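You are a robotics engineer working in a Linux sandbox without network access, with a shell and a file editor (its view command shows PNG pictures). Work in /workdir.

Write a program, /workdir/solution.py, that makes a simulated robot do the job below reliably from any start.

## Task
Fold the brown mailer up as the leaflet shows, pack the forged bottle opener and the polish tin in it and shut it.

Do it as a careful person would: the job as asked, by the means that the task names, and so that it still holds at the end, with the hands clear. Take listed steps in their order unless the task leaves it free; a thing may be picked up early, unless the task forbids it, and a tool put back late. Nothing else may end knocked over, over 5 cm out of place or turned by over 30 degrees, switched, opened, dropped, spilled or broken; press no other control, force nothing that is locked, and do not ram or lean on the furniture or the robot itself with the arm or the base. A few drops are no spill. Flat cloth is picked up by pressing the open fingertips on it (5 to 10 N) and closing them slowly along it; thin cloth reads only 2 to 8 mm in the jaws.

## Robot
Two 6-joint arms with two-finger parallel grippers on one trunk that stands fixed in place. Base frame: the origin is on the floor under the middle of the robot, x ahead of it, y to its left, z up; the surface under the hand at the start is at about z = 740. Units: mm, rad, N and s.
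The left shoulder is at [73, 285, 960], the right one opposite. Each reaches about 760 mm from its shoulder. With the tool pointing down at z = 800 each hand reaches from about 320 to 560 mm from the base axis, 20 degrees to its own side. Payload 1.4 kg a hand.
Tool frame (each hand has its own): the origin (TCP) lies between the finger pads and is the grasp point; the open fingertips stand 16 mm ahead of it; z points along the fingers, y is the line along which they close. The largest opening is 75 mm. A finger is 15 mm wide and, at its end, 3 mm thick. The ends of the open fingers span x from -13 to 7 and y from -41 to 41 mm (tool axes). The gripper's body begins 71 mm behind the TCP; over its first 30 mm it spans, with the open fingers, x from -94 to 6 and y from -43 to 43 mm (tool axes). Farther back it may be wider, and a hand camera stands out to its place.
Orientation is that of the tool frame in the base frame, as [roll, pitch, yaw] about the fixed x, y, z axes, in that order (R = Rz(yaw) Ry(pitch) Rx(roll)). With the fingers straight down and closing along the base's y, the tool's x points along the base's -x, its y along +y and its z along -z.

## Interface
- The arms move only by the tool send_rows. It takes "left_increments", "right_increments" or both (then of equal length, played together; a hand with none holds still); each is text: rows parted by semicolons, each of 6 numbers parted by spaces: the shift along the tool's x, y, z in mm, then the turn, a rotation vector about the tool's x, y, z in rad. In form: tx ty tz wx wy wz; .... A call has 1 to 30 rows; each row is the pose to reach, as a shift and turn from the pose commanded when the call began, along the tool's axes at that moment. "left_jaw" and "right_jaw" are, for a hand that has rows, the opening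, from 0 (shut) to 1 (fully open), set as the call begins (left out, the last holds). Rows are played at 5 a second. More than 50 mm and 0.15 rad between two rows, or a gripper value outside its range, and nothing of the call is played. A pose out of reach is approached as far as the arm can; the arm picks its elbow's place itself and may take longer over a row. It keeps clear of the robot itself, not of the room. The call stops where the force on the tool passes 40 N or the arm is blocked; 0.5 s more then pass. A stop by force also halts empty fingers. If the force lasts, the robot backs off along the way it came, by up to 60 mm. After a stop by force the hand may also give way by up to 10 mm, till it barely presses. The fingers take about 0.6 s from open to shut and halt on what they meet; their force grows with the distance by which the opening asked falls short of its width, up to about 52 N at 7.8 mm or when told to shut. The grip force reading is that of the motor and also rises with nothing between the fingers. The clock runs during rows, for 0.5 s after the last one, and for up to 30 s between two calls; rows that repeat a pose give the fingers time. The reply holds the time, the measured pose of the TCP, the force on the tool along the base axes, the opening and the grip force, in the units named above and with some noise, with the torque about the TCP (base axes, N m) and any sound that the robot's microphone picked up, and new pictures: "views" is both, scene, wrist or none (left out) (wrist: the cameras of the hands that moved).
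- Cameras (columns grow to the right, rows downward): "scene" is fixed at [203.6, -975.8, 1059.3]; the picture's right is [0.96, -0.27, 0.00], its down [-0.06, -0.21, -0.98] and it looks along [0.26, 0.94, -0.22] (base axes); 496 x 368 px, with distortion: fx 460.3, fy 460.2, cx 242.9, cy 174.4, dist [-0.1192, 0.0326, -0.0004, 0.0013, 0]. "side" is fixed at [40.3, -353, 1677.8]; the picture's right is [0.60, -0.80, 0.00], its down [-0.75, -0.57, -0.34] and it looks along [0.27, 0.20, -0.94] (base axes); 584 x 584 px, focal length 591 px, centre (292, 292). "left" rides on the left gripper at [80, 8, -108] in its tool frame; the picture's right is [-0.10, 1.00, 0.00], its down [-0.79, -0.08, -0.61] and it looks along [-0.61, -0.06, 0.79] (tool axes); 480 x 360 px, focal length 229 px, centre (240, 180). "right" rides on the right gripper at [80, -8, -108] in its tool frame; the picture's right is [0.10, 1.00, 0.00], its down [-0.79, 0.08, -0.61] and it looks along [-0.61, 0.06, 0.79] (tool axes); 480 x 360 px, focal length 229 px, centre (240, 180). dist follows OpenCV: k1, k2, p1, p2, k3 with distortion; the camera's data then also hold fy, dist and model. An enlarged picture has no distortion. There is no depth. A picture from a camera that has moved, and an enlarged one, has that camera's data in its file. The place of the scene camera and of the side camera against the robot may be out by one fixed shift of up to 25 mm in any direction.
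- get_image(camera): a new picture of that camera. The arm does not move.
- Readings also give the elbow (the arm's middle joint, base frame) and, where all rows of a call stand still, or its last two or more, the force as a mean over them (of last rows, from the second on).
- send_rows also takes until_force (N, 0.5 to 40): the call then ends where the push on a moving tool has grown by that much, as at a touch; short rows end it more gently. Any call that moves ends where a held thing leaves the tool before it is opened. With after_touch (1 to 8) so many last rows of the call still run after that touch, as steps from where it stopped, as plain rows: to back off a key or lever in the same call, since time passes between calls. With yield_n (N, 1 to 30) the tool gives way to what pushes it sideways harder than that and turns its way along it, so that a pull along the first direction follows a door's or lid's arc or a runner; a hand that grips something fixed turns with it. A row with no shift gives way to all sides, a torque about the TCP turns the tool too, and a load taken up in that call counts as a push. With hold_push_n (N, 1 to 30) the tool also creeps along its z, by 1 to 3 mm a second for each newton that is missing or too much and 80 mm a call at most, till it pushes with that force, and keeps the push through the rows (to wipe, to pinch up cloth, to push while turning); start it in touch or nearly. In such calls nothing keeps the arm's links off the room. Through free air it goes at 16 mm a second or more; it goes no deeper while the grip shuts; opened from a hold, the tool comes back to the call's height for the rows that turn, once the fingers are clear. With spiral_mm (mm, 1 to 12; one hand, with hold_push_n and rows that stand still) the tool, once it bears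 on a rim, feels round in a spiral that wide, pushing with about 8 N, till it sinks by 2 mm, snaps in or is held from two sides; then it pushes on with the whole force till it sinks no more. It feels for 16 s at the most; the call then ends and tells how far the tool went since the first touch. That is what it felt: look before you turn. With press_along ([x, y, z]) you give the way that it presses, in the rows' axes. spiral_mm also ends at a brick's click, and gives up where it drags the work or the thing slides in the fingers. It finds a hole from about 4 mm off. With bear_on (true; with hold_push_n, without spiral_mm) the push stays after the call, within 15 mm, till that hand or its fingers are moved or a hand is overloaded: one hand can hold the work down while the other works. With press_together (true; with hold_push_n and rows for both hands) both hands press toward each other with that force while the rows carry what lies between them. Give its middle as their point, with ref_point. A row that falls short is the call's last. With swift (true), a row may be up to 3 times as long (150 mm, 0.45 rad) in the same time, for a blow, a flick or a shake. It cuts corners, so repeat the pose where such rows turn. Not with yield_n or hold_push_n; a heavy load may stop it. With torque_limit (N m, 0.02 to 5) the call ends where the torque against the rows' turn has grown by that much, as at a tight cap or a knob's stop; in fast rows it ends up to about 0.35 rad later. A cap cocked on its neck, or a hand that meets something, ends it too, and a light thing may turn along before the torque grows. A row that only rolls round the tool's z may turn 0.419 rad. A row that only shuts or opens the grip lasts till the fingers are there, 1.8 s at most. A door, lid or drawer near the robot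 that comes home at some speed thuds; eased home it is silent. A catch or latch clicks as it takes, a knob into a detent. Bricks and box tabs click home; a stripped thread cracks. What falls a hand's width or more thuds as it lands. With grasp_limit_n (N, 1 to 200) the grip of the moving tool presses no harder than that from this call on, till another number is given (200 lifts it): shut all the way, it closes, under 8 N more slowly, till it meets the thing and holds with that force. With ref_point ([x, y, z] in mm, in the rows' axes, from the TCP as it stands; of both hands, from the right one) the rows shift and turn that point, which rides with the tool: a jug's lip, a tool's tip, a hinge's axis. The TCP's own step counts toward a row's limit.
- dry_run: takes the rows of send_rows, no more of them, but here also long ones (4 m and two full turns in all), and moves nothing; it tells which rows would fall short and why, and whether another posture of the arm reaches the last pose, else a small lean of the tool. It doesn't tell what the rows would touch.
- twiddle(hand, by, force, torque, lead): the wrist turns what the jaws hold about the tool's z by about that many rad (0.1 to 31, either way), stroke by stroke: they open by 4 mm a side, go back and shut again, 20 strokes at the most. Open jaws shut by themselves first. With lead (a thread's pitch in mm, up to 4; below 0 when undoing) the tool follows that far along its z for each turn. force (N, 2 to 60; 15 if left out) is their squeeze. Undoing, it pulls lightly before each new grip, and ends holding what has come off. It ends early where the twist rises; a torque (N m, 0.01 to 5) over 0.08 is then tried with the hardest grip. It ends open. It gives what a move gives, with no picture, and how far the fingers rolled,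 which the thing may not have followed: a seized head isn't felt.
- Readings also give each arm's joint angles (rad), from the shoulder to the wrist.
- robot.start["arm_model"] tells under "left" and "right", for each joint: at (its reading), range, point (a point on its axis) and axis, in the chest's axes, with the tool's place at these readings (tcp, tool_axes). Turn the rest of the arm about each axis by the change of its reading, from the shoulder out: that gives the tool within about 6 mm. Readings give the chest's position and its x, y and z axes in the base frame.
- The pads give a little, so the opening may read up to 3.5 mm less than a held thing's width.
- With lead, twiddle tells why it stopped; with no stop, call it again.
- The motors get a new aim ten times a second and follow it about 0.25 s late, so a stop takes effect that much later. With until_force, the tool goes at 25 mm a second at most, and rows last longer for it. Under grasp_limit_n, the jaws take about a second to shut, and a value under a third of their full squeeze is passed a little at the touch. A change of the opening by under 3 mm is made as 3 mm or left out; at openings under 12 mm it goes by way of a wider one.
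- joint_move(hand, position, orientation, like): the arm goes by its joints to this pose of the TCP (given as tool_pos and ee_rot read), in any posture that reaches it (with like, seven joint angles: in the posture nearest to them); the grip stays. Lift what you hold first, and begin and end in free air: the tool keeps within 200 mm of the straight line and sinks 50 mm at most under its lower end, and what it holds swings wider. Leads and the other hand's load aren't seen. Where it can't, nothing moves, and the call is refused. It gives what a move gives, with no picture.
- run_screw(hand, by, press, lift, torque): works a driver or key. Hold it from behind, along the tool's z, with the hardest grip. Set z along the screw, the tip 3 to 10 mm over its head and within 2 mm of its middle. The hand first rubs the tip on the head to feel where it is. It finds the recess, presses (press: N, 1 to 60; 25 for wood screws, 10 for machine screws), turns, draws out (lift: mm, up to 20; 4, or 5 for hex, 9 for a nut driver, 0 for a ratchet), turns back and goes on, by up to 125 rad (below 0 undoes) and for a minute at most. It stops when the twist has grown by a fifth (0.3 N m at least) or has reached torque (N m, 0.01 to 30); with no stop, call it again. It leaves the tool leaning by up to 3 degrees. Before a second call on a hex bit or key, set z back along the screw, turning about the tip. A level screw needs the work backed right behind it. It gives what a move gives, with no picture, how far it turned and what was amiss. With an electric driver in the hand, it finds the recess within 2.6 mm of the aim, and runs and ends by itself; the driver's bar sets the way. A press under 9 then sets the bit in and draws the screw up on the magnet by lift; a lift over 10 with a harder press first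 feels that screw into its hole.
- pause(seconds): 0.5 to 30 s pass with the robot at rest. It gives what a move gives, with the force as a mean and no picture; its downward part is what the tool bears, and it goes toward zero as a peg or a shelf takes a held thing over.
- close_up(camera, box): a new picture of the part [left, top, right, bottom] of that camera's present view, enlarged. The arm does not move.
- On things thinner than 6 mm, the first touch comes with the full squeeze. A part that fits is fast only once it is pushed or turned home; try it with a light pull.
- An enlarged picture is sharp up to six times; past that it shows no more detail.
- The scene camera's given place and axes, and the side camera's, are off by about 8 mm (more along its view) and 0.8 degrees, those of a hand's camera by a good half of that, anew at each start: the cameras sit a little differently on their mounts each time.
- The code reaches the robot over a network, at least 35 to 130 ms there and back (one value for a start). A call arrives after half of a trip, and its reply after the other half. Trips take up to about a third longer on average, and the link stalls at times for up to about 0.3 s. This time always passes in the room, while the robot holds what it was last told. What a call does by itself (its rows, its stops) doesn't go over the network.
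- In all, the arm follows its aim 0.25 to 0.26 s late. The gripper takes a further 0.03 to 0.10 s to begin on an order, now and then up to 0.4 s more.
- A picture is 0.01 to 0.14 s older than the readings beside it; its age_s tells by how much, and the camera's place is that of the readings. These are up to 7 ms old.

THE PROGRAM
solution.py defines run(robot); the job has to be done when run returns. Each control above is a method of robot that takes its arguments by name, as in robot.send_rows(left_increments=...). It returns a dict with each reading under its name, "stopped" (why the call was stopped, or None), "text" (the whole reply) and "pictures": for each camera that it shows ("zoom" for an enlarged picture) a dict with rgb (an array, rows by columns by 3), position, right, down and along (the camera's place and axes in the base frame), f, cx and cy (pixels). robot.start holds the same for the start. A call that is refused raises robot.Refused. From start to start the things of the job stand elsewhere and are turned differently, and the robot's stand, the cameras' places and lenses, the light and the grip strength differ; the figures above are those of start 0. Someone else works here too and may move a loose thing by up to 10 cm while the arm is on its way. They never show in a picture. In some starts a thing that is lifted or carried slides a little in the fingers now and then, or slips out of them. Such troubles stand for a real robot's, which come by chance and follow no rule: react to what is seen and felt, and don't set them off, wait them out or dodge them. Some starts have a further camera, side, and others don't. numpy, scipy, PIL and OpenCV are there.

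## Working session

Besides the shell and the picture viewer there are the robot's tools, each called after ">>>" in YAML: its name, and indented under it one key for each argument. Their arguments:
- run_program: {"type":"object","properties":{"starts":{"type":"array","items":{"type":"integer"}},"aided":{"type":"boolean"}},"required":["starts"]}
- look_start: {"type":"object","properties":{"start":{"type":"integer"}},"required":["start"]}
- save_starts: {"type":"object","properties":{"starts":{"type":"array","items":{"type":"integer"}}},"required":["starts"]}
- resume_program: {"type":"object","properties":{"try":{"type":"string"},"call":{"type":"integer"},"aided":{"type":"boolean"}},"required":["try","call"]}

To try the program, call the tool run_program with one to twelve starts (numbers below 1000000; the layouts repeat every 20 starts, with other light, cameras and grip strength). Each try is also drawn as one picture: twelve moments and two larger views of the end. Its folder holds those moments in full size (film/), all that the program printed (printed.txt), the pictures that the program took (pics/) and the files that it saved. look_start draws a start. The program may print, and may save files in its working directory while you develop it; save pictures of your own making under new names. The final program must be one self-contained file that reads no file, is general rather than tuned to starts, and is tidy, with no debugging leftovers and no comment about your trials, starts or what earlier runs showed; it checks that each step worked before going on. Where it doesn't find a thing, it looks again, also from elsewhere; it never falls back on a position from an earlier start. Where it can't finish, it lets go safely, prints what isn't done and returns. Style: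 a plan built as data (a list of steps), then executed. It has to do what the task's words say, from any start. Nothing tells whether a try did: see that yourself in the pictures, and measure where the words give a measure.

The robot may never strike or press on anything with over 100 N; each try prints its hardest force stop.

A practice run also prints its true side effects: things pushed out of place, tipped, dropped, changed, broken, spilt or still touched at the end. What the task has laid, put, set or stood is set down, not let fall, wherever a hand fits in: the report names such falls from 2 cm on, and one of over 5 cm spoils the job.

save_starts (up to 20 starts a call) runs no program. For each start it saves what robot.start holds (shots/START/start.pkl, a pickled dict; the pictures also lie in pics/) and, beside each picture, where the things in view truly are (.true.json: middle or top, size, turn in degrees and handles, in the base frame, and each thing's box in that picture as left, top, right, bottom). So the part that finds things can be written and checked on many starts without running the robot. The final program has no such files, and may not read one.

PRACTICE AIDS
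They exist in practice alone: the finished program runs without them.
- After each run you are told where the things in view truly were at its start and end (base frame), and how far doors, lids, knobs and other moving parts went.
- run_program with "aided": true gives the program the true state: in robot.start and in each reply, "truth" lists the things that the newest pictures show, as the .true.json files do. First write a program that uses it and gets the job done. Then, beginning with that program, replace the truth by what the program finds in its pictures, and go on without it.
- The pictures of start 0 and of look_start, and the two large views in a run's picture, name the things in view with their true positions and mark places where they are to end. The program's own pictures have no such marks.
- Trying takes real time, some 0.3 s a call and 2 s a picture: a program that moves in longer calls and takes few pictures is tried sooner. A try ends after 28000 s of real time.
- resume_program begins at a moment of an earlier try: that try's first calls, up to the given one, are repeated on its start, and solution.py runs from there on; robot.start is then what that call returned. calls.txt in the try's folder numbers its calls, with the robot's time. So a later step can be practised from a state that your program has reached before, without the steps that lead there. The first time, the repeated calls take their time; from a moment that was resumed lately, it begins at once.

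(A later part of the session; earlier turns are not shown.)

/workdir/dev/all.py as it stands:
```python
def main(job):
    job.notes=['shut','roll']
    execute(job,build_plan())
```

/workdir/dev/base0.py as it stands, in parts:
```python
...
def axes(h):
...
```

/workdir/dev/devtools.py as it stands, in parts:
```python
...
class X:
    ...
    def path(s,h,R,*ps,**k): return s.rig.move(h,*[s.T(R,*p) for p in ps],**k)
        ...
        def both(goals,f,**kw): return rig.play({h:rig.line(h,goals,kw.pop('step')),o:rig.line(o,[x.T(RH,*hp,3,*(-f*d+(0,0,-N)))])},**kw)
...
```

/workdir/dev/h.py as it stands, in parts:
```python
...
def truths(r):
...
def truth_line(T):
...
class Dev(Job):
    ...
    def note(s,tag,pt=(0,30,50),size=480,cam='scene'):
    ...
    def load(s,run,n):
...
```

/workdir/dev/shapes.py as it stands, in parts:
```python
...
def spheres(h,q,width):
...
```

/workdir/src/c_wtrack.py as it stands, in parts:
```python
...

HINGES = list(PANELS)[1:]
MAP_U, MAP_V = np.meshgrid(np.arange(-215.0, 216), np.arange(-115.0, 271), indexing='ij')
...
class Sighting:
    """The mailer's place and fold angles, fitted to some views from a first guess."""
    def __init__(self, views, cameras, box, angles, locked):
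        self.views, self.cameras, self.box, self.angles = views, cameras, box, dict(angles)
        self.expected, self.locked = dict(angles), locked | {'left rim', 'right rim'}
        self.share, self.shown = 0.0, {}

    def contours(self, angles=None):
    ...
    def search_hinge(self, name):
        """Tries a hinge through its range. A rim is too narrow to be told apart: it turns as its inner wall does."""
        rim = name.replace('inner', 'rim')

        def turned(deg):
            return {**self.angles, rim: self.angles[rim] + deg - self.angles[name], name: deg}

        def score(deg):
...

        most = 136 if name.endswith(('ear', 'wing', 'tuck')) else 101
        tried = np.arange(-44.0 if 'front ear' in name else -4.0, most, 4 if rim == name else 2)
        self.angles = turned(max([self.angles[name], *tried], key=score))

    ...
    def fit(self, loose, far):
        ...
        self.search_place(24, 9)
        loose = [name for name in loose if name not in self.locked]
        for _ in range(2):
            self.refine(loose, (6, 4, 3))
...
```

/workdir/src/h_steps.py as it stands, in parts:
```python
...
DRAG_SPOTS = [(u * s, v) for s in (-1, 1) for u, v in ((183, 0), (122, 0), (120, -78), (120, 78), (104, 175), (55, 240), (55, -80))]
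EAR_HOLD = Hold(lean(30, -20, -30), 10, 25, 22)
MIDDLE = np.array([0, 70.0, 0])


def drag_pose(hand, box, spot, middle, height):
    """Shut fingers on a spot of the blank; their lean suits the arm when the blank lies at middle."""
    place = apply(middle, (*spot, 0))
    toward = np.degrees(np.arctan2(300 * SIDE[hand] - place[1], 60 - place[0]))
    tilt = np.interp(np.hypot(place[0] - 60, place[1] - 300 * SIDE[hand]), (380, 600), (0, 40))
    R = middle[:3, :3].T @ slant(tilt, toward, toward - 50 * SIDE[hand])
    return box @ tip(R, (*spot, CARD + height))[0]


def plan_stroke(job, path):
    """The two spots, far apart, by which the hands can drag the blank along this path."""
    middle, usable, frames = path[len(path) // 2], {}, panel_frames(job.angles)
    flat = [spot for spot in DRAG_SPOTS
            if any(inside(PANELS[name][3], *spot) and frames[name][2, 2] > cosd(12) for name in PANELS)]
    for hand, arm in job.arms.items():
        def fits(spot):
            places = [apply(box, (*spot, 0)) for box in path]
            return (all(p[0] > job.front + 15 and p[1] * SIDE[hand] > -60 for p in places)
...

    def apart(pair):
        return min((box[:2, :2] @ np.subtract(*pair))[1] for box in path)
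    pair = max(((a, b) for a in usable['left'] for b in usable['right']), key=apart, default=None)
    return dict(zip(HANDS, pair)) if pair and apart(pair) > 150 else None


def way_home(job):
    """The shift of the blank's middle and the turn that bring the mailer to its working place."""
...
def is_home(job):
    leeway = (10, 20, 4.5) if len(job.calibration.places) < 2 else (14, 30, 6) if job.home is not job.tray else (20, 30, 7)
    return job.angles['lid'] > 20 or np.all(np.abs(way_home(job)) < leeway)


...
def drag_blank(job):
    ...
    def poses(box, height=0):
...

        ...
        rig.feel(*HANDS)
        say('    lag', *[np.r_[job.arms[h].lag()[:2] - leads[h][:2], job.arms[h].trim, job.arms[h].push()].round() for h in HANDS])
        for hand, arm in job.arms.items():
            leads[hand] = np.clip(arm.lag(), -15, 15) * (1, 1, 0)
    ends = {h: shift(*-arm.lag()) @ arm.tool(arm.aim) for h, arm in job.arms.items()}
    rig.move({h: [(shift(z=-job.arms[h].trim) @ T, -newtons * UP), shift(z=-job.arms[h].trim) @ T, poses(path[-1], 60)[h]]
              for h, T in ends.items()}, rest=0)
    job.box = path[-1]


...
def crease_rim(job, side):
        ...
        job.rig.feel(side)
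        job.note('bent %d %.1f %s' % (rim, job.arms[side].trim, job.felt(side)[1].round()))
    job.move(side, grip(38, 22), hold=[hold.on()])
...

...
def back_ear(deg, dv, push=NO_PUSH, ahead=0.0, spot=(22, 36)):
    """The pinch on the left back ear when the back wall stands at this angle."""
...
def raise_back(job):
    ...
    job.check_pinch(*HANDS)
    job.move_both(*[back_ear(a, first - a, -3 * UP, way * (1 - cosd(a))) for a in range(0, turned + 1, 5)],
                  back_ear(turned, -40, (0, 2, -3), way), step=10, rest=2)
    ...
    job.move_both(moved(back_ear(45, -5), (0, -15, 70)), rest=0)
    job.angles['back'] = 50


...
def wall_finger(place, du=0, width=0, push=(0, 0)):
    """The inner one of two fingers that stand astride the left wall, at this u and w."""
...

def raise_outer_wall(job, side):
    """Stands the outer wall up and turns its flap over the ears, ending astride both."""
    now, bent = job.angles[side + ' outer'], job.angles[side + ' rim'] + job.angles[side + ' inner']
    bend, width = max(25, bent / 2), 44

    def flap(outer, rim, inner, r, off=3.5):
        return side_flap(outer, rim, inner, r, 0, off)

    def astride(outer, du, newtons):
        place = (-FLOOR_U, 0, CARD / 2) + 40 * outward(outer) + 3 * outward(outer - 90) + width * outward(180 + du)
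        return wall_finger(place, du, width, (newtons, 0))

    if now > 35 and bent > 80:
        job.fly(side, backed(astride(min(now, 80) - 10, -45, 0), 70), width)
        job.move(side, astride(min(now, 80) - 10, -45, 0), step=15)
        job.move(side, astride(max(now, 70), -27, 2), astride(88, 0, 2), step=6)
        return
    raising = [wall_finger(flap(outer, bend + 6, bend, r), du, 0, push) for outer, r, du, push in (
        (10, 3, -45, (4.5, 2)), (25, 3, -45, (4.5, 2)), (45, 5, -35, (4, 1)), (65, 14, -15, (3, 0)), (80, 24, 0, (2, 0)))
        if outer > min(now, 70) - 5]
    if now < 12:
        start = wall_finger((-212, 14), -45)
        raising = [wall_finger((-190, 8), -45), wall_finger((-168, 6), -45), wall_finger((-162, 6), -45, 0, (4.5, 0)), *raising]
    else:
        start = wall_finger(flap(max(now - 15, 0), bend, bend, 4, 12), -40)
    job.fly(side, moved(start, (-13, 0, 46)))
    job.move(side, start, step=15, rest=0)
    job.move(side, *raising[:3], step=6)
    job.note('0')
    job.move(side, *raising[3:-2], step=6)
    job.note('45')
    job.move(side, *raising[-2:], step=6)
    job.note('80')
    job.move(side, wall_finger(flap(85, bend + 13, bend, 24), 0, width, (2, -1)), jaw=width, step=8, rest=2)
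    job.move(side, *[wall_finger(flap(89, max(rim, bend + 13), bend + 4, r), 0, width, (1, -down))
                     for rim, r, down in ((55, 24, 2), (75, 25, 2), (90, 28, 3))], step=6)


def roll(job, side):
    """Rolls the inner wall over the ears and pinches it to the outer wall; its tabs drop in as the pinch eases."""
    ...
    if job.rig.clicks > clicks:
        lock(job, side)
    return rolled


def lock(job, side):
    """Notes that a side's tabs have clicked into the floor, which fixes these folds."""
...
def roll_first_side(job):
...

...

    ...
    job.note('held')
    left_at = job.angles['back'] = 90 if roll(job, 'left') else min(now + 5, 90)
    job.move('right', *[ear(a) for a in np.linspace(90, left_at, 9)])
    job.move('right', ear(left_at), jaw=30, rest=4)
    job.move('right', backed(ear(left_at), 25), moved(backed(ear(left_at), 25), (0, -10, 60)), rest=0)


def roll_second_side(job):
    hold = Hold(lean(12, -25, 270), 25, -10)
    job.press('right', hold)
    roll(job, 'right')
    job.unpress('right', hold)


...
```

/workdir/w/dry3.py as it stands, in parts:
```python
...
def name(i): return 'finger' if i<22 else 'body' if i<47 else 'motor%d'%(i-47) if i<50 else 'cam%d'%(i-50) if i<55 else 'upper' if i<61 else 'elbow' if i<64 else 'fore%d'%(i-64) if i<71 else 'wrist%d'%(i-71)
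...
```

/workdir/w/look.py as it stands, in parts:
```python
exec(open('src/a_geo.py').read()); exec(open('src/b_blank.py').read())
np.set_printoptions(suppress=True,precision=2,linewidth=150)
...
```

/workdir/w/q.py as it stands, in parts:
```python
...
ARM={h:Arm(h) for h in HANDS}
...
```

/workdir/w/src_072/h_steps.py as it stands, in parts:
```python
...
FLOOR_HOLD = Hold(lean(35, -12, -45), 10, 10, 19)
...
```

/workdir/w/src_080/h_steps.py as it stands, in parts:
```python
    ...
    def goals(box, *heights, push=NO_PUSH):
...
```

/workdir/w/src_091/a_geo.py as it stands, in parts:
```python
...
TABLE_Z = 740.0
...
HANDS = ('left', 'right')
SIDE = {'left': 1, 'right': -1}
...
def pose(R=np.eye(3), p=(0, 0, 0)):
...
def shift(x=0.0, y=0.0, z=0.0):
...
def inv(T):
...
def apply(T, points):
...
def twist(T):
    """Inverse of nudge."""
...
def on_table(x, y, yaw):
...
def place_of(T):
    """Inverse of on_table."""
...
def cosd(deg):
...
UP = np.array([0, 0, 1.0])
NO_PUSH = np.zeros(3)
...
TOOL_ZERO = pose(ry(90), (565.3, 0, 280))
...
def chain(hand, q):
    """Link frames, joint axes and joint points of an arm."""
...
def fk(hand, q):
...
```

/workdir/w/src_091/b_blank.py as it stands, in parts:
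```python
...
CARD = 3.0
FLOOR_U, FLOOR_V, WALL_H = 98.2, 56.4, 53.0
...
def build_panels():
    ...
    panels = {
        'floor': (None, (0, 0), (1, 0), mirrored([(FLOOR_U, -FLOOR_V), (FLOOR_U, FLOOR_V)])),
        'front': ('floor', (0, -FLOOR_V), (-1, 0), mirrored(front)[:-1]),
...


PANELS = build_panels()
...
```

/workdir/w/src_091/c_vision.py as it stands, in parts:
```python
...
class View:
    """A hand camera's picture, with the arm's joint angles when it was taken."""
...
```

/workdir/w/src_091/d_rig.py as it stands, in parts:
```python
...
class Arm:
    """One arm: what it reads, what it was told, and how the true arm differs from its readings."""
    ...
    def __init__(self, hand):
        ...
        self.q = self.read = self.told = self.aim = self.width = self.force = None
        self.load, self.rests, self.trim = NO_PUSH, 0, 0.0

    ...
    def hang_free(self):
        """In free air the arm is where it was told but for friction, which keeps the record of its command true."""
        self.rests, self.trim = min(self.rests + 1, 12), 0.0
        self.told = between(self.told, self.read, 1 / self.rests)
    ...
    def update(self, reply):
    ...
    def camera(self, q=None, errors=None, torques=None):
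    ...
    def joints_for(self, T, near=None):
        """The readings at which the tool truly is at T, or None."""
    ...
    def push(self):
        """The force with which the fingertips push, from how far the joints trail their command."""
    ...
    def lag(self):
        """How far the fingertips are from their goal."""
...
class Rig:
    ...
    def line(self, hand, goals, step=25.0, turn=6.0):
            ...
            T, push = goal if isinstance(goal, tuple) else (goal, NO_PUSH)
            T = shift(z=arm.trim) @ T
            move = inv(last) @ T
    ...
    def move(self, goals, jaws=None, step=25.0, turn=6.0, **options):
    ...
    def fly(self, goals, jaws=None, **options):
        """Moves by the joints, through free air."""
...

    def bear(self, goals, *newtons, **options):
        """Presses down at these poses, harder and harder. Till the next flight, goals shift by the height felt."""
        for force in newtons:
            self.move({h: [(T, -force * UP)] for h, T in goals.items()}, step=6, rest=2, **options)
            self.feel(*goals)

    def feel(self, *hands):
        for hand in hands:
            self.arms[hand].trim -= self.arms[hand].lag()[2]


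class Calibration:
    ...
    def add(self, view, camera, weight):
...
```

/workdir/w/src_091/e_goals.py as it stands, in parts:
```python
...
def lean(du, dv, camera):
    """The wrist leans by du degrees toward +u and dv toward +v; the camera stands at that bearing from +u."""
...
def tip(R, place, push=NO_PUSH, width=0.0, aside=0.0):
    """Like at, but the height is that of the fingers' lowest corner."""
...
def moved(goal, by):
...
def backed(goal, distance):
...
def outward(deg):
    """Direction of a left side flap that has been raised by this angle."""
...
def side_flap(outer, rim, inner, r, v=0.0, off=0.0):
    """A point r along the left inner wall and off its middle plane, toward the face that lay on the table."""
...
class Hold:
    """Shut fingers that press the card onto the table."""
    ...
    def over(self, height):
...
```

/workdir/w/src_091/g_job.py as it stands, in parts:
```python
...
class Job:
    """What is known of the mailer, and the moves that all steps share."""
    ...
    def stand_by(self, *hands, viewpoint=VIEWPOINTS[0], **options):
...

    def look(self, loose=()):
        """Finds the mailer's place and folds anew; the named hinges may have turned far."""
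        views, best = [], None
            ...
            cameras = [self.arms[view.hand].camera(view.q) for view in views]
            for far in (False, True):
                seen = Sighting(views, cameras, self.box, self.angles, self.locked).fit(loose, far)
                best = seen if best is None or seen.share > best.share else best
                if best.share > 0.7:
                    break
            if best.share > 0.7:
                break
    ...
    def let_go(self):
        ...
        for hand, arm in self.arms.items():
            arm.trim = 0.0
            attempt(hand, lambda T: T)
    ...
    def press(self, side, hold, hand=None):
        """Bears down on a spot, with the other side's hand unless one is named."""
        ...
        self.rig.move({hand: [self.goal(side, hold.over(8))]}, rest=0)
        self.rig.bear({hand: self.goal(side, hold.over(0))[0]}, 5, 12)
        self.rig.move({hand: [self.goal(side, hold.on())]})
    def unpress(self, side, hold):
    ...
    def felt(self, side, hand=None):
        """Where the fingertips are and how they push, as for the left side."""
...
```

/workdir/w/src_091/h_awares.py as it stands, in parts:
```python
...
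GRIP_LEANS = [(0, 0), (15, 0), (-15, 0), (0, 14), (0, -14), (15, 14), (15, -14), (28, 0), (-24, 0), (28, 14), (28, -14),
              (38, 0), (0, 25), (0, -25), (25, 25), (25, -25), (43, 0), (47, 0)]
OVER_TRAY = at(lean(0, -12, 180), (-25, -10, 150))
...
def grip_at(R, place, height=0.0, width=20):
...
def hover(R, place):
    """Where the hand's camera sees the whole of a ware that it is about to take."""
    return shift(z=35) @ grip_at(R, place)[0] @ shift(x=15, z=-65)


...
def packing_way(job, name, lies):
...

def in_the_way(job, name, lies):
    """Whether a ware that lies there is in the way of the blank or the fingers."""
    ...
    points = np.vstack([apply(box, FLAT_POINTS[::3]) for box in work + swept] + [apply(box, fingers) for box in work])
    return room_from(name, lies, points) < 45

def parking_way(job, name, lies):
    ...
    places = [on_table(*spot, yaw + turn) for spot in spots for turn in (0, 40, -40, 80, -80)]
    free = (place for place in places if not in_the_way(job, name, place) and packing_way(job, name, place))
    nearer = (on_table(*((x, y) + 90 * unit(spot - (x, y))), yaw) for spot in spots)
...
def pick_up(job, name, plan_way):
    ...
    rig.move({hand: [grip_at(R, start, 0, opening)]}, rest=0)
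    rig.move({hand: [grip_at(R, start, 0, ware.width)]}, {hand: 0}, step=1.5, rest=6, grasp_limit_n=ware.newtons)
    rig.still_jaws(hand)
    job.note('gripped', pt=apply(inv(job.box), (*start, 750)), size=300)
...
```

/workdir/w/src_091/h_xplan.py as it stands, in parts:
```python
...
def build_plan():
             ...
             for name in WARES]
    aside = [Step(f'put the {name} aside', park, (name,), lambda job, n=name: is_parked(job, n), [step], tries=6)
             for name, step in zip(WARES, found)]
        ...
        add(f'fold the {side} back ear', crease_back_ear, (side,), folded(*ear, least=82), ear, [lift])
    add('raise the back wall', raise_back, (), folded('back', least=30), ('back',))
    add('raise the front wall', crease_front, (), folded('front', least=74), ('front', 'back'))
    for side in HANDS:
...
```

```bash
cd /workdir && python3 - <<'E'
def sub(f,a,b,n=1):
    s=open(f).read(); assert s.count(a)==n,(f,a,s.count(a)); open(f,'w').write(s.replace(a,b))
f='src/h_steps.py'
s=open(f).read()
a=s.index('def raise_outer_wall'); b=s.index('def roll(job, side)')
s=s[:a]+'''def raise_outer_wall(job, side):
    """Stands the outer wall up and turns its flap over the ears, ending astride both."""
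    now, bent = job.angles[side + ' outer'], job.angles[side + ' rim'] + job.angles[side + ' inner']
    bend = max(25, bent / 2)

    def on_flap(outer, r, du, push, width=0, off=3.5):
        return wall_finger(side_flap(outer, bend + 8, bend + r / 6, r, 0, off), du, width, push)

    def astride(outer, height, du, push, width=40):
        place = (-FLOOR_U, 0, CARD / 2) + height * outward(outer) + 3 * outward(outer - 90) + width * outward(180 + du)
        return wall_finger(place, du, width, push)

    if now > 35 and bent > 80:
        start = astride(min(now, 80) - 10, 40, -45, (0, 0), 44)
        job.fly(side, backed(start, 70), 44)
        job.move(side, start, step=15)
        job.move(side, astride(max(now, 70), 40, -35, (2, 0), 44), astride(89, 40, -20, (3, 0), 44), step=6)
    else:
        raising = [on_flap(outer, *rest) for outer, *rest in (
            (10, 3, -45, (4.5, 2)), (25, 3, -45, (4.5, 2)), (45, 4, -40, (4, 1)), (65, 9, -30, (3, 0)), (83, 18, -25, (3, 0)))
            if outer > min(now, 70) - 5]
        start = on_flap(max(now - 15, 0), 4, -40, (0, 0), off=12)
        if now < 12:
            start = wall_finger((-212, 14), -45)
            raising[:0] = wall_finger((-190, 8), -45), wall_finger((-168, 6), -45), wall_finger((-162, 6), -45, 0, (4.5, 0))
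        job.fly(side, moved(start, (-13, 0, 46)))
        job.move(side, start, step=15, rest=0)
        job.move(side, *raising, step=6)
        job.note('80')
        job.move(side, on_flap(85, 20, -25, (2, -1), 46), on_flap(85, 21, -40, (2, -1), 46), jaw=46, step=8)
        job.note('open')
        job.move(side, astride(89, 44, -32, (3, -1)), jaw=40, step=6)
        job.note('upright')
    job.move(side, astride(89, 41, -15, (3, -3)), astride(89, 38, -5, (3, -3)), jaw=40, step=6)


'''+s[b:]
open(f,'w').write(s)
# drag
sub(f,'''    """Shut fingers on a spot of the blank; their lean suits the arm when the blank lies at middle."""
    place = apply(middle, (*spot, 0))
''','''    """Shut fingers on a spot (u, v, turn of the hand); their lean suits the arm when the blank lies at middle."""
    place = apply(middle, (*spot[:2], 0))
''')
sub(f,'''toward - 50 * SIDE[hand])
    return box @ tip(R, (*spot, CARD + height))[0]
''','''toward - spot[2] * SIDE[hand])
    return box @ tip(R, (*spot[:2], CARD + height))[0]


def hand_gap(left, right):
    """The room between the two hands at these poses."""
    a, b = apply(left, HAND_BALLS[:, :3]), apply(right, HAND_BALLS[:, :3])
    return (np.linalg.norm(a[:, None] - b, axis=2) - HAND_BALLS[:, 3:] - HAND_BALLS[:, 3]).min()
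''')
sub(f,'''MIDDLE = np.array([0, 70.0, 0])
''','''MIDDLE = np.array([0, 70.0, 0])
HAND_BALLS = np.array([(x, y, -69, 13) for x in np.linspace(-83, -4, 5) for y in np.linspace(-35, 35, 5)]
                      + [(-44, 0, z, 40) for z in (-105, -135, -166, -200)] + [(x, 0, -115, 20) for x in (20, 55, 90)])
''')
sub(f,"""    flat = [spot for spot in DRAG_SPOTS
""","""    flat = [(*spot, turn) for turn in (50, -35) for spot in DRAG_SPOTS
""")
sub(f,"places = [apply(box, (*spot, 0)) for box in path]","places = [apply(box, (*spot[:2], 0)) for box in path]")
sub(f,'''        return min((box[:2, :2] @ np.subtract(*pair))[1] for box in path)
    pair = max(((a, b) for a in usable['left'] for b in usable['right']), key=apart, default=None)
    return dict(zip(HANDS, pair)) if pair and apart(pair) > 150 else None
''','''        return min((box[:2, :2] @ np.subtract(*pair)[:2])[1] for box in path)

    for pair in sorted(((a, b) for a in usable['left'] for b in usable['right']), key=apart, reverse=True):
        if apart(pair) > 150 and all(hand_gap(*(drag_pose(h, box, spot, middle, 0) for h, spot in zip(HANDS, pair))) > GAP
                                     for box in path):
            return dict(zip(HANDS, pair))
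    return None
''')
sub(f,"job.arms[h].trim, job.arms[h].push()]","job.arms[h].trim[2], job.arms[h].push()]")
sub(f,"[(shift(z=-job.arms[h].trim) @ T, -newtons * UP), shift(z=-job.arms[h].trim) @ T, poses(path[-1], 60)[h]]\n              for h, T in ends.items()}, rest=0)","[(T, -newtons * UP), T, poses(path[-1], 60)[h]] for h, T in ends.items()}, rest=0)")
sub(f,"ends = {h: shift(*-arm.lag()) @","ends = {h: shift(*-arm.lag() - arm.trim) @")
sub(f,"job.note('bent %d %.1f %s' % (rim, job.arms[side].trim,","job.note('bent %d %.1f %s' % (rim, job.arms[side].trim[2],")
# raise_back
sub(f,"back_ear(a, first - a, -3 * UP, way * (1 - cosd(a))) for","back_ear(a, first - a, (0, 1.5, -3), min(way, 190 * (1 - cosd(a)))) for")
sub(f,"    job.angles['back'] = 50\n","    job.angles.update(back=50, floor=0)\n")
f='src/d_rig.py'
sub(f,"self.load, self.rests, self.trim = NO_PUSH, 0, 0.0","self.load, self.rests, self.trim = NO_PUSH, 0, np.zeros(3)")
sub(f,"min(self.rests + 1, 12), 0.0","min(self.rests + 1, 12), np.zeros(3)")
sub(f,"T = shift(z=arm.trim) @ T","T = shift(*arm.trim) @ T")
sub(f,'''    def bear(self, goals, *newtons, **options):
        """Presses down at these poses, harder and harder. Till the next flight, goals shift by the height felt."""
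        for force in newtons:
            self.move({h: [(T, -force * UP)] for h, T in goals.items()}, step=6, rest=2, **options)
            self.feel(*goals)

    def feel(self, *hands):
        for hand in hands:
            self.arms[hand].trim -= self.arms[hand].lag()[2]
''','''    def bear(self, goals, *newtons, axes=UP):
        """Presses down at these poses, harder and harder, and feels where the fingertips have come to bear."""
        for force in newtons:
            self.move({h: [(T, -force * UP)] for h, T in goals.items()}, step=6, rest=2)
            self.feel(*goals, axes=axes)

    def feel(self, *hands, axes=UP):
        """Till the next flight, goals shift to where the fingertips are, along these axes."""
        for hand in hands:
            self.arms[hand].trim = self.arms[hand].trim - self.arms[hand].lag() * axes
''')
f='src/g_job.py'
sub(f,"arm.trim = 0.0","arm.trim = np.zeros(3)")
sub(f,"hold.over(0))[0]}, 5, 12)","hold.over(0))[0]}, 5, 12, axes=(0.7, 0.7, 1))")
sub(f,'''            for far in (False, True):
                seen = Sighting(views, cameras, self.box, self.angles, self.locked).fit(loose, far)
''','''            for far, angles in product((False, True), self.guesses(loose)):
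                seen = Sighting(views, cameras, self.box, angles, self.locked).fit(loose, far)
''')
sub(f,'''    def look(self, loose=()):
''','''    def guesses(self, loose):
        """The folds to expect. Till a side is rolled, the mailer may also have tipped onto its back wall."""
        upright = {**self.angles, 'floor': 0.0}
        if self.locked or not ('back' in loose or upright['back'] > 10):
            return [upright]
        back = np.clip(upright['back'], 20, 45)
        return [upright, {**upright, 'floor': back, 'back': back}]

    def look(self, loose=()):
''')
f='src/b_blank.py'
sub(f,"'floor': (None, (0, 0), (1, 0),","'floor': (None, (0, FLOOR_V), (-1, 0),")
f='src/c_wtrack.py'
sub(f,"HINGES = list(PANELS)[1:]","HINGES = list(PANELS)")
sub(f,"locked | {'left rim', 'right rim'}\n","locked | {'left rim', 'right rim'}\n        self.tipped = angles['floor'] > 0\n")
sub(f,'''        """Tries a hinge through its range. A rim is too narrow to be told apart: it turns as its inner wall does."""
        rim = name.replace('inner', 'rim')

        def turned(deg):
            return {**self.angles, rim: self.angles[rim] + deg - self.angles[name], name: deg}
''','''        """Tries a hinge through its range. A rim turns as its inner wall does, a tipped floor as the back wall."""
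        tied = 'floor' if name == 'back' and self.tipped else name.replace('inner', 'rim')

        def turned(deg):
            return {**self.angles, tied: self.angles[tied] + deg - self.angles[name], name: deg}
''')
sub(f,"4 if rim == name else 2)","4 if tied == name else 2)")
sub(f,"        self.tipped = angles['floor'] > 0\n","        self.tipped = angles['floor'] > 0\n")
sub(f,"locked | {'left rim', 'right rim'}\n","locked | {'floor', 'left rim', 'right rim'}\n")
sub(f,"        loose = [name for name in loose if name not in self.locked]\n","        loose = [name for name in HINGES if name not in self.locked and (name in loose or name == 'back' and self.tipped)]\n")
f='src/h_xplan.py'
sub(f,"    add('raise the back wall', raise_back, (), folded('back', least=30), ('back',))\n","    ready.append(add('raise the back wall', raise_back, (),\n                     lambda job: job.angles['back'] - job.angles['floor'] > 30, ('back',)))\n")
sub(f,"[step], tries=6)","[step], tries=8)")
f='src/h_awares.py'
sub(f,"    return shift(z=35) @ grip_at(R, place)[0] @ shift(x=15, z=-65)\n","    T = grip_at(R, place)[0] @ shift(x=15, z=-65)\n    return shift(z=max(35, TABLE_Z + 135 - apply(T, (80, 0, -108))[2])) @ T\n")
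sub(f,'''def in_the_way(job, name, lies):''','''def in_the_way(job, name, lies, room=45):''')
sub(f,"    return room_from(name, lies, points) < 45","    return room_from(name, lies, points) < room")
sub(f,"    free = (place for place in places if not in_the_way(job, name, place) and packing_way(job, name, place))","    free = (place for room in (62, 48) for place in places if np.abs(twist(inv(lies) @ place)).max() > 25\n            and not in_the_way(job, name, place, room) and packing_way(job, name, place))")
sub(f,"    rig.move({hand: [grip_at(R, start, 0, ware.width)]}, {hand: 0}, step=1.5, rest=6, grasp_limit_n=ware.newtons)\n","    for width in (ware.width + 19, ware.width + 9):\n        rig.move({hand: [(grip_at(R, start, 0, width)[0], -UP)]}, {hand: width}, rest=2)\n    rig.move({hand: [grip_at(R, start, 0, ware.width)]}, {hand: 0}, rest=6, grasp_limit_n=ware.newtons)\n")
sub(f,"(38, 0), (0, 25),","(38, 0), (0, 19), (0, -19), (0, 25),")
E
head -20 src/a_geo.py; grep -n "def twist" -A5 src/a_geo.py
```

```text
import re
from collections import Counter, namedtuple
from itertools import chain as chained

import cv2
import numpy as np
from scipy.optimize import least_squares
from scipy.spatial.transform import Rotation

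TABLE_Z = 740.0
TIP = 16.0
HANDS = ('left', 'right')
SIDE = {'left': 1, 'right': -1}
OTHER = {'left': 'right', 'right': 'left'}


class Failed(Exception):
    """A step that could not be done."""


78:def twist(T):
79-    """Inverse of nudge."""
80-    return np.r_[T[:3, 3], 200 * logr(T[:3, :3])]
81-
82-
83-def between(A, B, s):
```

```bash
cd /workdir && python3 - <<'E'
def sub(f,a,b,n=1):
    s=open(f).read(); assert s.count(a)==n,(f,a,s.count(a)); open(f,'w').write(s.replace(a,b))
sub('src/a_geo.py',"from itertools import chain as chained","from itertools import chain as chained, product")
sub('src/h_steps.py',"    return job.angles['lid'] > 20 or np.all(","    return job.angles['lid'] > 20 or job.angles['floor'] > 0 or np.all(")
sub('src/h_steps.py',"> GAP","> 20")
E
./mk.sh dev/all.py; cat > w/t8.py <<'E'
exec(open('/workdir/w/q.py').read())
import glob
L=pickle.load(open('/workdir/runs/091_start0/log.pkl','rb'))
r=L[126][2]; q={h:np.delete(r[h+'_joint angles'],2) for h in HANDS}
print('at refusal',hand_gap(*(fk(h,q[h]) for h in HANDS)),gap(*(spheres(h,q[h],0) for h in HANDS)))
class J: pass
for ears in (0,90):
  for (x,y,yaw) in ((291,-26,-94),(305,35,-90),(285,0,-83),(320,-35,-97),(305,-38,-88)):
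    job=J(); job.arms=ARM; job.box=on_table(x,y,yaw); job.home=on_table(295,0,-90); job.front=140
    job.angles={'left rim':30,'left inner':22,'right rim':30,'right inner':22,'left back ear':ears,'right back ear':ears}
    start,way=place_of(job.box@shift(*MIDDLE)),way_home(job)
    path=[on_table(*(start+way*x))@shift(*-MIDDLE) for x in np.linspace(0,1,5)]
    s=plan_stroke(job,path)
    if s:
        P=[drag_pose(h,path[0],s[h],path[2],0) for h in HANDS]
        print(ears,x,y,yaw,s,round(hand_gap(*P)),round(gap(*(spheres(h,ARM[h].joints_for(T),0) for h,T in zip(HANDS,P)))))
    else: print(ears,x,y,yaw,None)
E
python3 w/t8.py; time python3 w/t7.py "[(s,0) for s in range(20)]" | cut -c1-230
```

```text
at refusal 43.337867737065864 22.04157844324196
0 291 -26 -94 {'left': (-122, 0, 50), 'right': (122, 0, 50)} 49 17
0 305 35 -90 {'left': (-122, 0, 50), 'right': (122, 0, 50)} 49 21
0 285 0 -83 {'left': (-122, 0, 50), 'right': (122, 0, 50)} 49 19
0 320 -35 -97 {'left': (-122, 0, 50), 'right': (122, 0, 50)} 47 23
0 305 -38 -88 {'left': (-122, 0, 50), 'right': (122, 0, 50)} 48 23
90 291 -26 -94 {'left': (-122, 0, 50), 'right': (122, 0, 50)} 49 17
90 305 35 -90 {'left': (-122, 0, 50), 'right': (122, 0, 50)} 49 21
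90 285 0 -83 {'left': (-122, 0, 50), 'right': (122, 0, 50)} 49 19
90 320 -35 -97 {'left': (-122, 0, 50), 'right': (122, 0, 50)} 47 23
90 305 -38 -88 {'left': (-122, 0, 50), 'right': (122, 0, 50)} 48 23
0 0 opener [ 541 -354 -134] tin [ 397 161 -173] tilt0 [ 390 375 -173] [(-183, 0, 50), (120, 78, 50)] 4s
1 0 opener [ 604 -256  82] tilt14 [ 390 -375  82] tin [ 615 225 -121] [(-183, 0, 50), (183, 0, 50)] 2s
2 0 opener [ 543 -180 -156] tilt15 [ 390 -375 -156] tin [529 232 66] [(-183, 0, 50), (183, 0, 50)] 1s
3 0 opener [ 577 -291 169] tilt15 [ 450 -375 -151] tin [527 222 143] [(-183, 0, 50), (183, 0, 50)] 1s
4 0 opener [ 582 -356 -98] tin [524 154 -44] tilt0 [390 375 -44] [(-183, 0, 50), (183, 0, 50)] 6s
5 0 opener [ 511 -217 -103] tilt0 [ 390 -375 -103] tin [476 359 33] [(-183, 0, 50), (183, 0, 50)] 1s
6 0 opener [ 523 -261 -133] tin [ 617 431 -136] [(104, 175, 50), (-122, 0, 50)] [(55, 240, 50), (55, -80, 50)] [(-55, 240, 50), (183, 0, 50)] [(-120, 78, 50), (183, 0, 50)] 2s
7 0 opener [ 454 -224 -110] tilt0 [ 390 -375 -110] tin [462 273 103] tilt0 [390 375 103] [(-183, 0, 50), (183, 0, 50)] 5s
8 0 opener [ 540 -219 145] tilt0 [ 390 -375 145] tin [710 210 165] tilt38 [390 430 165] [(-183, 0, 50), (183, 0, 50)] 6s
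9 0 opener [ 564 -407 -67] tilt15 [ 390 -375 -67] tin [275 334 74] [(-120, 78, 50), (183, 0, 50)] 1s
10 0 opener [ 425 -325 -113] tilt0 [ 390 -375 -153] tin [292 208 -74] tilt0 [390 375 -74] [(-120, 78, 50), (183, 0, 50)] 4s
11 0 opener [ 366 -226 132] tilt0 [ 390 -375 132] tin [342 327 123] tilt0 [390 375 123] [(120, 78, 50), (-120, -78, 50)] [(55, 240, 50), (55, -80, 50)] [(-55, 240, 50), (183, 0, 50)] [(-183, 0, 50), (183, 0, 50)] 5s
12 0 opener [ 357 -339  31] tilt0 [ 390 -430  31] tin [316 227 65] tilt0 [390 375 65] [(-183, 0, 50), (120, 78, 50)] 4s
13 0 opener [ 497 -238 -73] tilt0 [ 390 -375 -73] tin [622 400  5] [(-183, 0, 50), (183, 0, 50)] 1s
14 0 opener [ 376 -364 -136] tin [304 308 63] [(-183, 0, 50), (183, 0, 50)] 0s
15 0 opener [ 337 -317 -11] tin [284 318 -5] [(-183, 0, 50), (120, 78, 50)] 0s
16 0 opener [ 375 -376 -163] tin [ 353 273 -117] tilt0 [ 390 375 -117] [(-183, 0, 50), (183, 0, 50)] 2s
17 0 opener [ 302 -338 132] tin [478 300 -37] [(-183, 0, 50), (183, 0, 50)] 0s
18 0 opener [ 204 -232 -86] tilt25 [ 390 -375 -46] tin [509 340 -7] [(-183, 0, 50), (183, 0, 50)] 1s
19 0 opener [ 241 -283 164] tilt15 [ 390 -375 164] tin [398 396 135] [(-183, 0, 50), (120, 78, 50)] 0s
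real	0m8.732s
user	0m16.820s
sys	0m0.101s
```

```bash
cd /workdir && python3 - <<'E'
def sub(f,a,b,n=1):
    s=open(f).read(); assert s.count(a)==n,(f,a,s.count(a)); open(f,'w').write(s.replace(a,b))
f='src/h_steps.py'
s=open(f).read()
a=s.index('def hand_gap'); b=s.index('def plan_stroke')
s=s[:a]+'''def arm_balls(arm, T):
    """Balls (x, y, z, radius) that cover the hand, wrist and forearm when the tool is at this pose."""
    frames, _, joints = chain(arm.hand, arm.joints_for(T))
    hand = np.c_[apply(frames[-1] @ TOOL_ZERO, HAND_BALLS[:, :3]), HAND_BALLS[:, 3]]
    forearm = np.c_[np.linspace(apply(frames[2], (140, 0, 324)), joints[3], 7), np.full(7, 32)]
    wrist = np.c_[np.linspace(joints[3], joints[4], 3), np.full(3, 38)]
    return np.vstack([hand, forearm, wrist, np.r_[apply(frames[3], (399, 0, 379)), 30]])


def arms_gap(job, poses):
    a, b = (arm_balls(job.arms[hand], T) for hand, T in zip(HANDS, poses))
    return (np.linalg.norm(a[:, None, :3] - b[:, :3], axis=2) - a[:, 3:] - b[:, 3]).min()


'''+s[b:]
open(f,'w').write(s)
sub(f,"""        if apart(pair) > 150 and all(hand_gap(*(drag_pose(h, box, spot, middle, 0) for h, spot in zip(HANDS, pair))) > 20
                                     for box in path):
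""","""        if apart(pair) > 150 and all(arms_gap(job, [drag_pose(h, box, spot, middle, 60) for h, spot in zip(HANDS, pair)]) > 30
                                     for box in (path[0], middle, path[-1])):
""")
sub(f,"""(x, y, -69, 13) for x""","""(x, y, -69, 11) for x""")
sub(f,"[(-44, 0, z, 40) for z in (-105, -135, -166, -200)] + [(x, 0, -115, 20) for x in (20, 55, 90)])","[(-44, 0, z, 32) for z in (-105, -135, -166)] + [(x, 0, -115, 18) for x in (30, 60, 90)])")
sub('src/h_awares.py',"(0, 19), (0, -19)","(0, 20), (0, -20)")
sub('w/t8.py',"print('at refusal',hand_gap(*(fk(h,q[h]) for h in HANDS)),gap(*(spheres(h,q[h],0) for h in HANDS)))","")
sub('w/t8.py',"round(hand_gap(*P))","round(arms_gap(job,P))")
E
./mk.sh dev/all.py; python3 w/t8.py; python3 w/t7.py "[(s,0) for s in (6,11,18,0,9,10,12,15,19)]" | cut -c1-230; python3 dev/mock.py roll,raise_back 2>&1 | cut -c1-250 | tail -30
```

```text
0 291 -26 -94 {'left': (-122, 0, -35), 'right': (122, 0, 50)} 77 77
0 305 35 -90 {'left': (-122, 0, 50), 'right': (122, 0, -35)} 74 74
0 285 0 -83 {'left': (-122, 0, 50), 'right': (122, 0, -35)} 85 85
0 320 -35 -97 {'left': (-122, 0, 50), 'right': (122, 0, -35)} 80 80
0 305 -38 -88 {'left': (-122, 0, 50), 'right': (122, 0, -35)} 88 88
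90 291 -26 -94 {'left': (-122, 0, -35), 'right': (122, 0, 50)} 77 77
90 305 35 -90 {'left': (-122, 0, 50), 'right': (122, 0, -35)} 74 74
90 285 0 -83 {'left': (-122, 0, 50), 'right': (122, 0, -35)} 85 85
90 320 -35 -97 {'left': (-122, 0, 50), 'right': (122, 0, -35)} 80 80
90 305 -38 -88 {'left': (-122, 0, 50), 'right': (122, 0, -35)} 88 88
6 0 opener [ 523 -261 -133] tin [ 617 431 -136] [(104, 175, 50), (-122, 0, 50)] [(55, 240, 50), (55, -80, 50)] [(-55, 240, 50), (183, 0, 50)] [(-120, 78, 50), (183, 0, 50)] 1s
11 0 opener [ 366 -226 132] tilt0 [ 390 -375 132] tin [342 327 123] tilt0 [390 375 123] [(120, 78, 50), (-120, -78, 50)] [(55, 240, 50), (55, -80, 50)] [(-55, 240, 50), (183, 0, 50)] [(-183, 0, 50), (183, 0, 50)] 3s
18 0 opener [ 204 -232 -86] tilt20 [ 390 -375 -86] tin [509 340 -7] [(-183, 0, 50), (183, 0, 50)] 1s
0 0 opener [ 541 -354 -134] tin [ 397 161 -173] tilt0 [ 390 375 -173] [(-183, 0, 50), (120, 78, 50)] 3s
9 0 opener [ 564 -407 -67] tilt15 [ 390 -375 -67] tin [275 334 74] [(-120, 78, 50), (183, 0, 50)] 1s
10 0 opener [ 425 -325 -113] tilt0 [ 390 -375 -153] tin [292 208 -74] tilt0 [390 375 -74] [(-120, 78, 50), (183, 0, 50)] 3s
12 0 opener [ 357 -339  31] tilt0 [ 390 -430  31] tin [316 227 65] tilt0 [390 375 65] [(-183, 0, 50), (120, 78, 50)] 3s
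15 0 opener [ 337 -317 -11] tin [284 318 -5] [(-183, 0, 50), (120, 78, 50)] 0s
19 0 opener [ 241 -283 164] tilt15 [ 390 -375 164] tin [398 396 135] [(-183, 0, 50), (120, 78, 50)] 0s
```

```bash
cd /workdir && python3 dev/mock.py 2>&1 | cut -c1-200 | tail -22; cat > w/t9.py <<'E'
"""Offline: redo looks of a run with the present tracker."""
exec(open('/workdir/w/q.py').read())
import glob,time
from multiprocessing import Pool
def one(a):
    run,k=a; d=glob.glob('/workdir/runs/%s'%run)[-1]; L=pickle.load(open(d+'/log.pkl','rb')); K=pickle.load(open(d+'/looks.pkl','rb'))
    n,box,angles,locked,loose,err=K[k]; job=Job.__new__(Job); job.angles={'floor':0.,**angles}; job.locked=locked
    for h in HANDS:
        if h+' outer' not in locked:
            s=job.angles[h+' rim']+job.angles[h+' inner']
            if s>35: job.angles[h+' rim'],job.angles[h+' inner']=s*.53,s*.47
    i=next(i for i in range(n,len(L)) if 'left' in (L[i][2].get('pictures') or {})); r=L[i][2]; arms={h:Arm(h) for h in HANDS}
    for h,a in arms.items(): a.errors=err[h]; a.calibrated=True; a.update(r)
    views=[View(arms[h],r['pictures'][h]) for h in HANDS]; cams=[arms[h].camera() for h in HANDS]; out=[run,k]
    for far,g in product((False,True),job.guesses(loose)):
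        s=Sighting(views,cams,box,g,locked).fit(loose,far); out+=['%.2f'%s.share,place_of(s.box).round(),'fl%.0f b%.0f'%(s.angles['floor'],s.angles['back'])]
    return ' '.join(map(str,out+['|',truth_line(truths(r))[:40]]))
if __name__=='__main__':
    for r in Pool(8).map(one,eval(sys.argv[1])): print(r)
E
python3 w/t9.py "[('091_start%d'%s,k) for s in (0,1,3,6,9,11,19) for k in (-1,)]+[('092_start9',-1),('092_start9',-2),('091_start9',-2),('091_start9',-3),('091_start9',-6)]"
```

```text
crease_rim:1550 | arms 24,24,25,23
seat:1789 press:1085 | r body/tuck 0,-1,-1,0
seat:1792 | r body/tuck 0,-1,-1,0
shut:1911 clasp_lid:1894 | l body/tuck -3,-3,-3,-3
shut:1912 clasp:1907 | l body/tuck -4,-4,-4,-4
shut:1913 clasp:1907 | l body/tuck -6,-6,-6,-6
shut:1916 clasp:1907 | l body/tuck -11,-11,-11,-11
shut:1922 | r motor/tuck -28,-28,-28,-28
shut:1928 | r motor/tuck -26,-26,-26,-26 | r motor/lid -27,-27,-27,-27
shut:1932 | r motor/lid -27,-27,-27,-27 | r motor/tuck -25,-25,-25,-25 | r body/tuck -12,-12,-12,-12
lift_side_flap:1523 lift_edge:1111 | arms .,25,26,26
lift_side_flap:1523 lift_edge:1113 | arms .,26,26,26
crease_rim:1543 | plate left .,.,14,.
crease_rim:1544 | plate left .,.,15,.
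crease_rim:1543 | plate right .,.,.,14
crease_rim:1544 | plate right .,.,.,15
091_start0 -1 0.45 [290. -27. -93.] fl0 b-0 0.81 [289. -26. -93.] fl19 b18 0.45 [290. -27. -93.] fl0 b-0 0.81 [289. -26. -93.] fl19 b18 | [301, -26, 757] -93 16 | Lback ear 90, L
091_start1 -1 0.10 [420. -13. -86.] fl0 b74 0.79 [374. -24. -81.] fl45 b44 0.17 [439.  60. -81.] fl0 b59 0.78 [374. -24. -81.] fl45 b44 | [393, -23, 781] -82 44 | front 80, Lback
091_start3 -1 0.25 [366.   1. -90.] fl-0 b70 0.28 [344. -54. -96.] fl44 b44 0.30 [368. -52. -90.] fl-0 b61 0.40 [317. -61. -89.] fl50 b53 | [349, -60, 780] -89 43 | front 79, Lback
091_start6 -1 0.28 [365. -10. -90.] fl-0 b55 0.11 [392. -24. -86.] fl87 b84 0.30 [365. -61. -90.] fl0 b64 0.74 [322. -64. -90.] fl45 b44 | [342, -68, 781] -91 43 | front 79, Lback
091_start9 -1 0.25 [364.  -2. -91.] fl0 b72 0.09 [370. -31. -83.] fl88 b84 0.26 [364. -70. -91.] fl0 b54 0.67 [319. -64. -91.] fl46 b45 | [343, -65, 781] -91 44 | front 79, Lback
091_start11 -1 0.29 [413.  22. -89.] fl-0 b60 0.22 [361. -25. -89.] fl45 b45 0.29 [414. -59. -89.] fl-0 b76 0.23 [362.   4. -88.] fl44 b42 | [385, -2, 770] -89 29 | front 81, Lback 
091_start19 -1 0.61 [381.  -6. -88.] fl-0 b46 0.42 [382.  -4. -88.] fl2 b22 0.61 [381.  -6. -88.] fl-0 b46 0.08 [478. -94. -91.] fl77 b83 | [384, -7, 741] -88 0 | back 46, front 81
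092_start9 -1 0.20 [367.  23. -92.] fl0 b76 0.17 [392. -34. -91.] fl81 b68 0.23 [ 362. -146.  -91.] fl0 b92 0.77 [322. -62. -92.] fl45 b44 | [344, -64, 781] -92 44 | front 79, Lback
092_start9 -2 0.58 [375. -14. -92.] fl0 b46 0.30 [370. -22. -91.] fl11 b34 0.58 [375. -14. -92.] fl0 b46 0.22 [332. -12. -91.] fl45 b54 | [377, -11, 741] -92 0 | back 46, front 8
091_start9 -2 0.71 [373. -14. -91.] fl-0 b45 0.02 [ 346.    4. -100.] fl93 b94 0.71 [373. -14. -91.] fl-0 b45 0.16 [ 331. -102.  -91.] fl45 b42 | [377, -13, 741] -91 0 | back 45, front 8
091_start9 -3 0.72 [378. -11. -92.] fl-0 b37 0.21 [357. -12. -91.] fl30 b41 0.72 [378. -11. -92.] fl-0 b37 0.22 [347. -12. -91.] fl37 b47 | [382, -11, 741] -92 0 | back 37, front 8
091_start9 -6 0.70 [392.  -1. -90.] fl0 b43 0.47 [392.  -3. -90.] fl-0 b21 0.70 [392.  -1. -90.] fl0 b43 0.14 [391. -85. -87.] fl-10 b-7 | [396, 0, 741] -90 0 | back 43, Lback ear
```

```bash
cd /workdir && python3 - <<'E'
def sub(f,a,b,n=1):
    s=open(f).read(); assert s.count(a)==n,(f,a,s.count(a)); open(f,'w').write(s.replace(a,b))
f='src/h_steps.py'
sub(f,"""    left_at = job.angles['back'] = 90 if roll(job, 'left') else min(now + 5, 90)
    job.move('right', *[ear(a) for a in np.linspace(90, left_at, 9)])
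    job.move('right', ear(left_at), jaw=30, rest=4)
    job.move('right', backed(ear(left_at), 25), moved(backed(ear(left_at), 25), (0, -10, 60)), rest=0)
""","""    roll(job, 'left')
    job.move('right', ear(90))
    if not job.locked:
        job.press('right', FLOOR_HOLD)
    job.move('right', ear(90), jaw=30, rest=4)
    job.move('right', backed(ear(90), 25), moved(backed(ear(90), 25), (0, -10, 60)), rest=0)
    if not job.locked:
        job.stand_by('right', rest=0)
        job.unpress('right', FLOOR_HOLD)
""")
sub(f,"""    hold = Hold(lean(12, -25, 270), 25, -10)
    job.press('right', hold)
    roll(job, 'right')
    job.unpress('right', hold)
""","""    job.press('right', FLOOR_HOLD)
    roll(job, 'right')
    job.unpress('right', FLOOR_HOLD)
""")
sub(f,"MIDDLE = np.array([0, 70.0, 0])\n","FLOOR_HOLD = Hold(lean(12, -25, 270), 25, -10)\nMIDDLE = np.array([0, 70.0, 0])\n")
sub(f,"        lock(job, side)\n    return rolled\n","        lock(job, side)\n")
sub('src/g_job.py',"""        back = np.clip(upright['back'], 20, 45)
        return [upright, {**upright, 'floor': back, 'back': back}]
""","""        return [upright] + [{**upright, 'floor': back, 'back': back} for back in (44, 31, 18)]
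""")
sub('src/g_job.py',"""                if best.share > 0.7:
                    break
""","""                if best.share > 0.62:
                    break
""")
E
./mk.sh dev/all.py; python3 w/t9.py "[('091_start%d'%s,-1) for s in (3,11)]"; python3 dev/mock.py roll 2>&1 | tail -5
```

```text
091_start3 -1 0.25 [366.   1. -90.] fl-0 b70 0.23 [352. -34. -99.] fl44 b42 0.41 [336. -54. -92.] fl38 b37 0.29 [356. -50. -90.] fl19 b12 0.30 [368. -52. -90.] fl-0 b61 0.47 [320. -61. -90.] fl48 b50 0.83 [325. -61. -90.] fl44 b43 0.84 [331. -61. -90.] fl42 b42 | [349, -60, 780] -89 43 | front 79, Lback
091_start11 -1 0.29 [413.  22. -89.] fl-0 b60 0.24 [364.   2. -89.] fl43 b41 0.67 [381.  -4. -89.] fl32 b38 0.27 [398.  17. -88.] fl19 b21 0.29 [414. -59. -89.] fl-0 b76 0.24 [363.   3. -88.] fl44 b41 0.67 [381.  -4. -89.] fl32 b38 0.27 [397.  18. -88.] fl20 b22 | [385, -2, 770] -89 29 | front 81, Lback 
```

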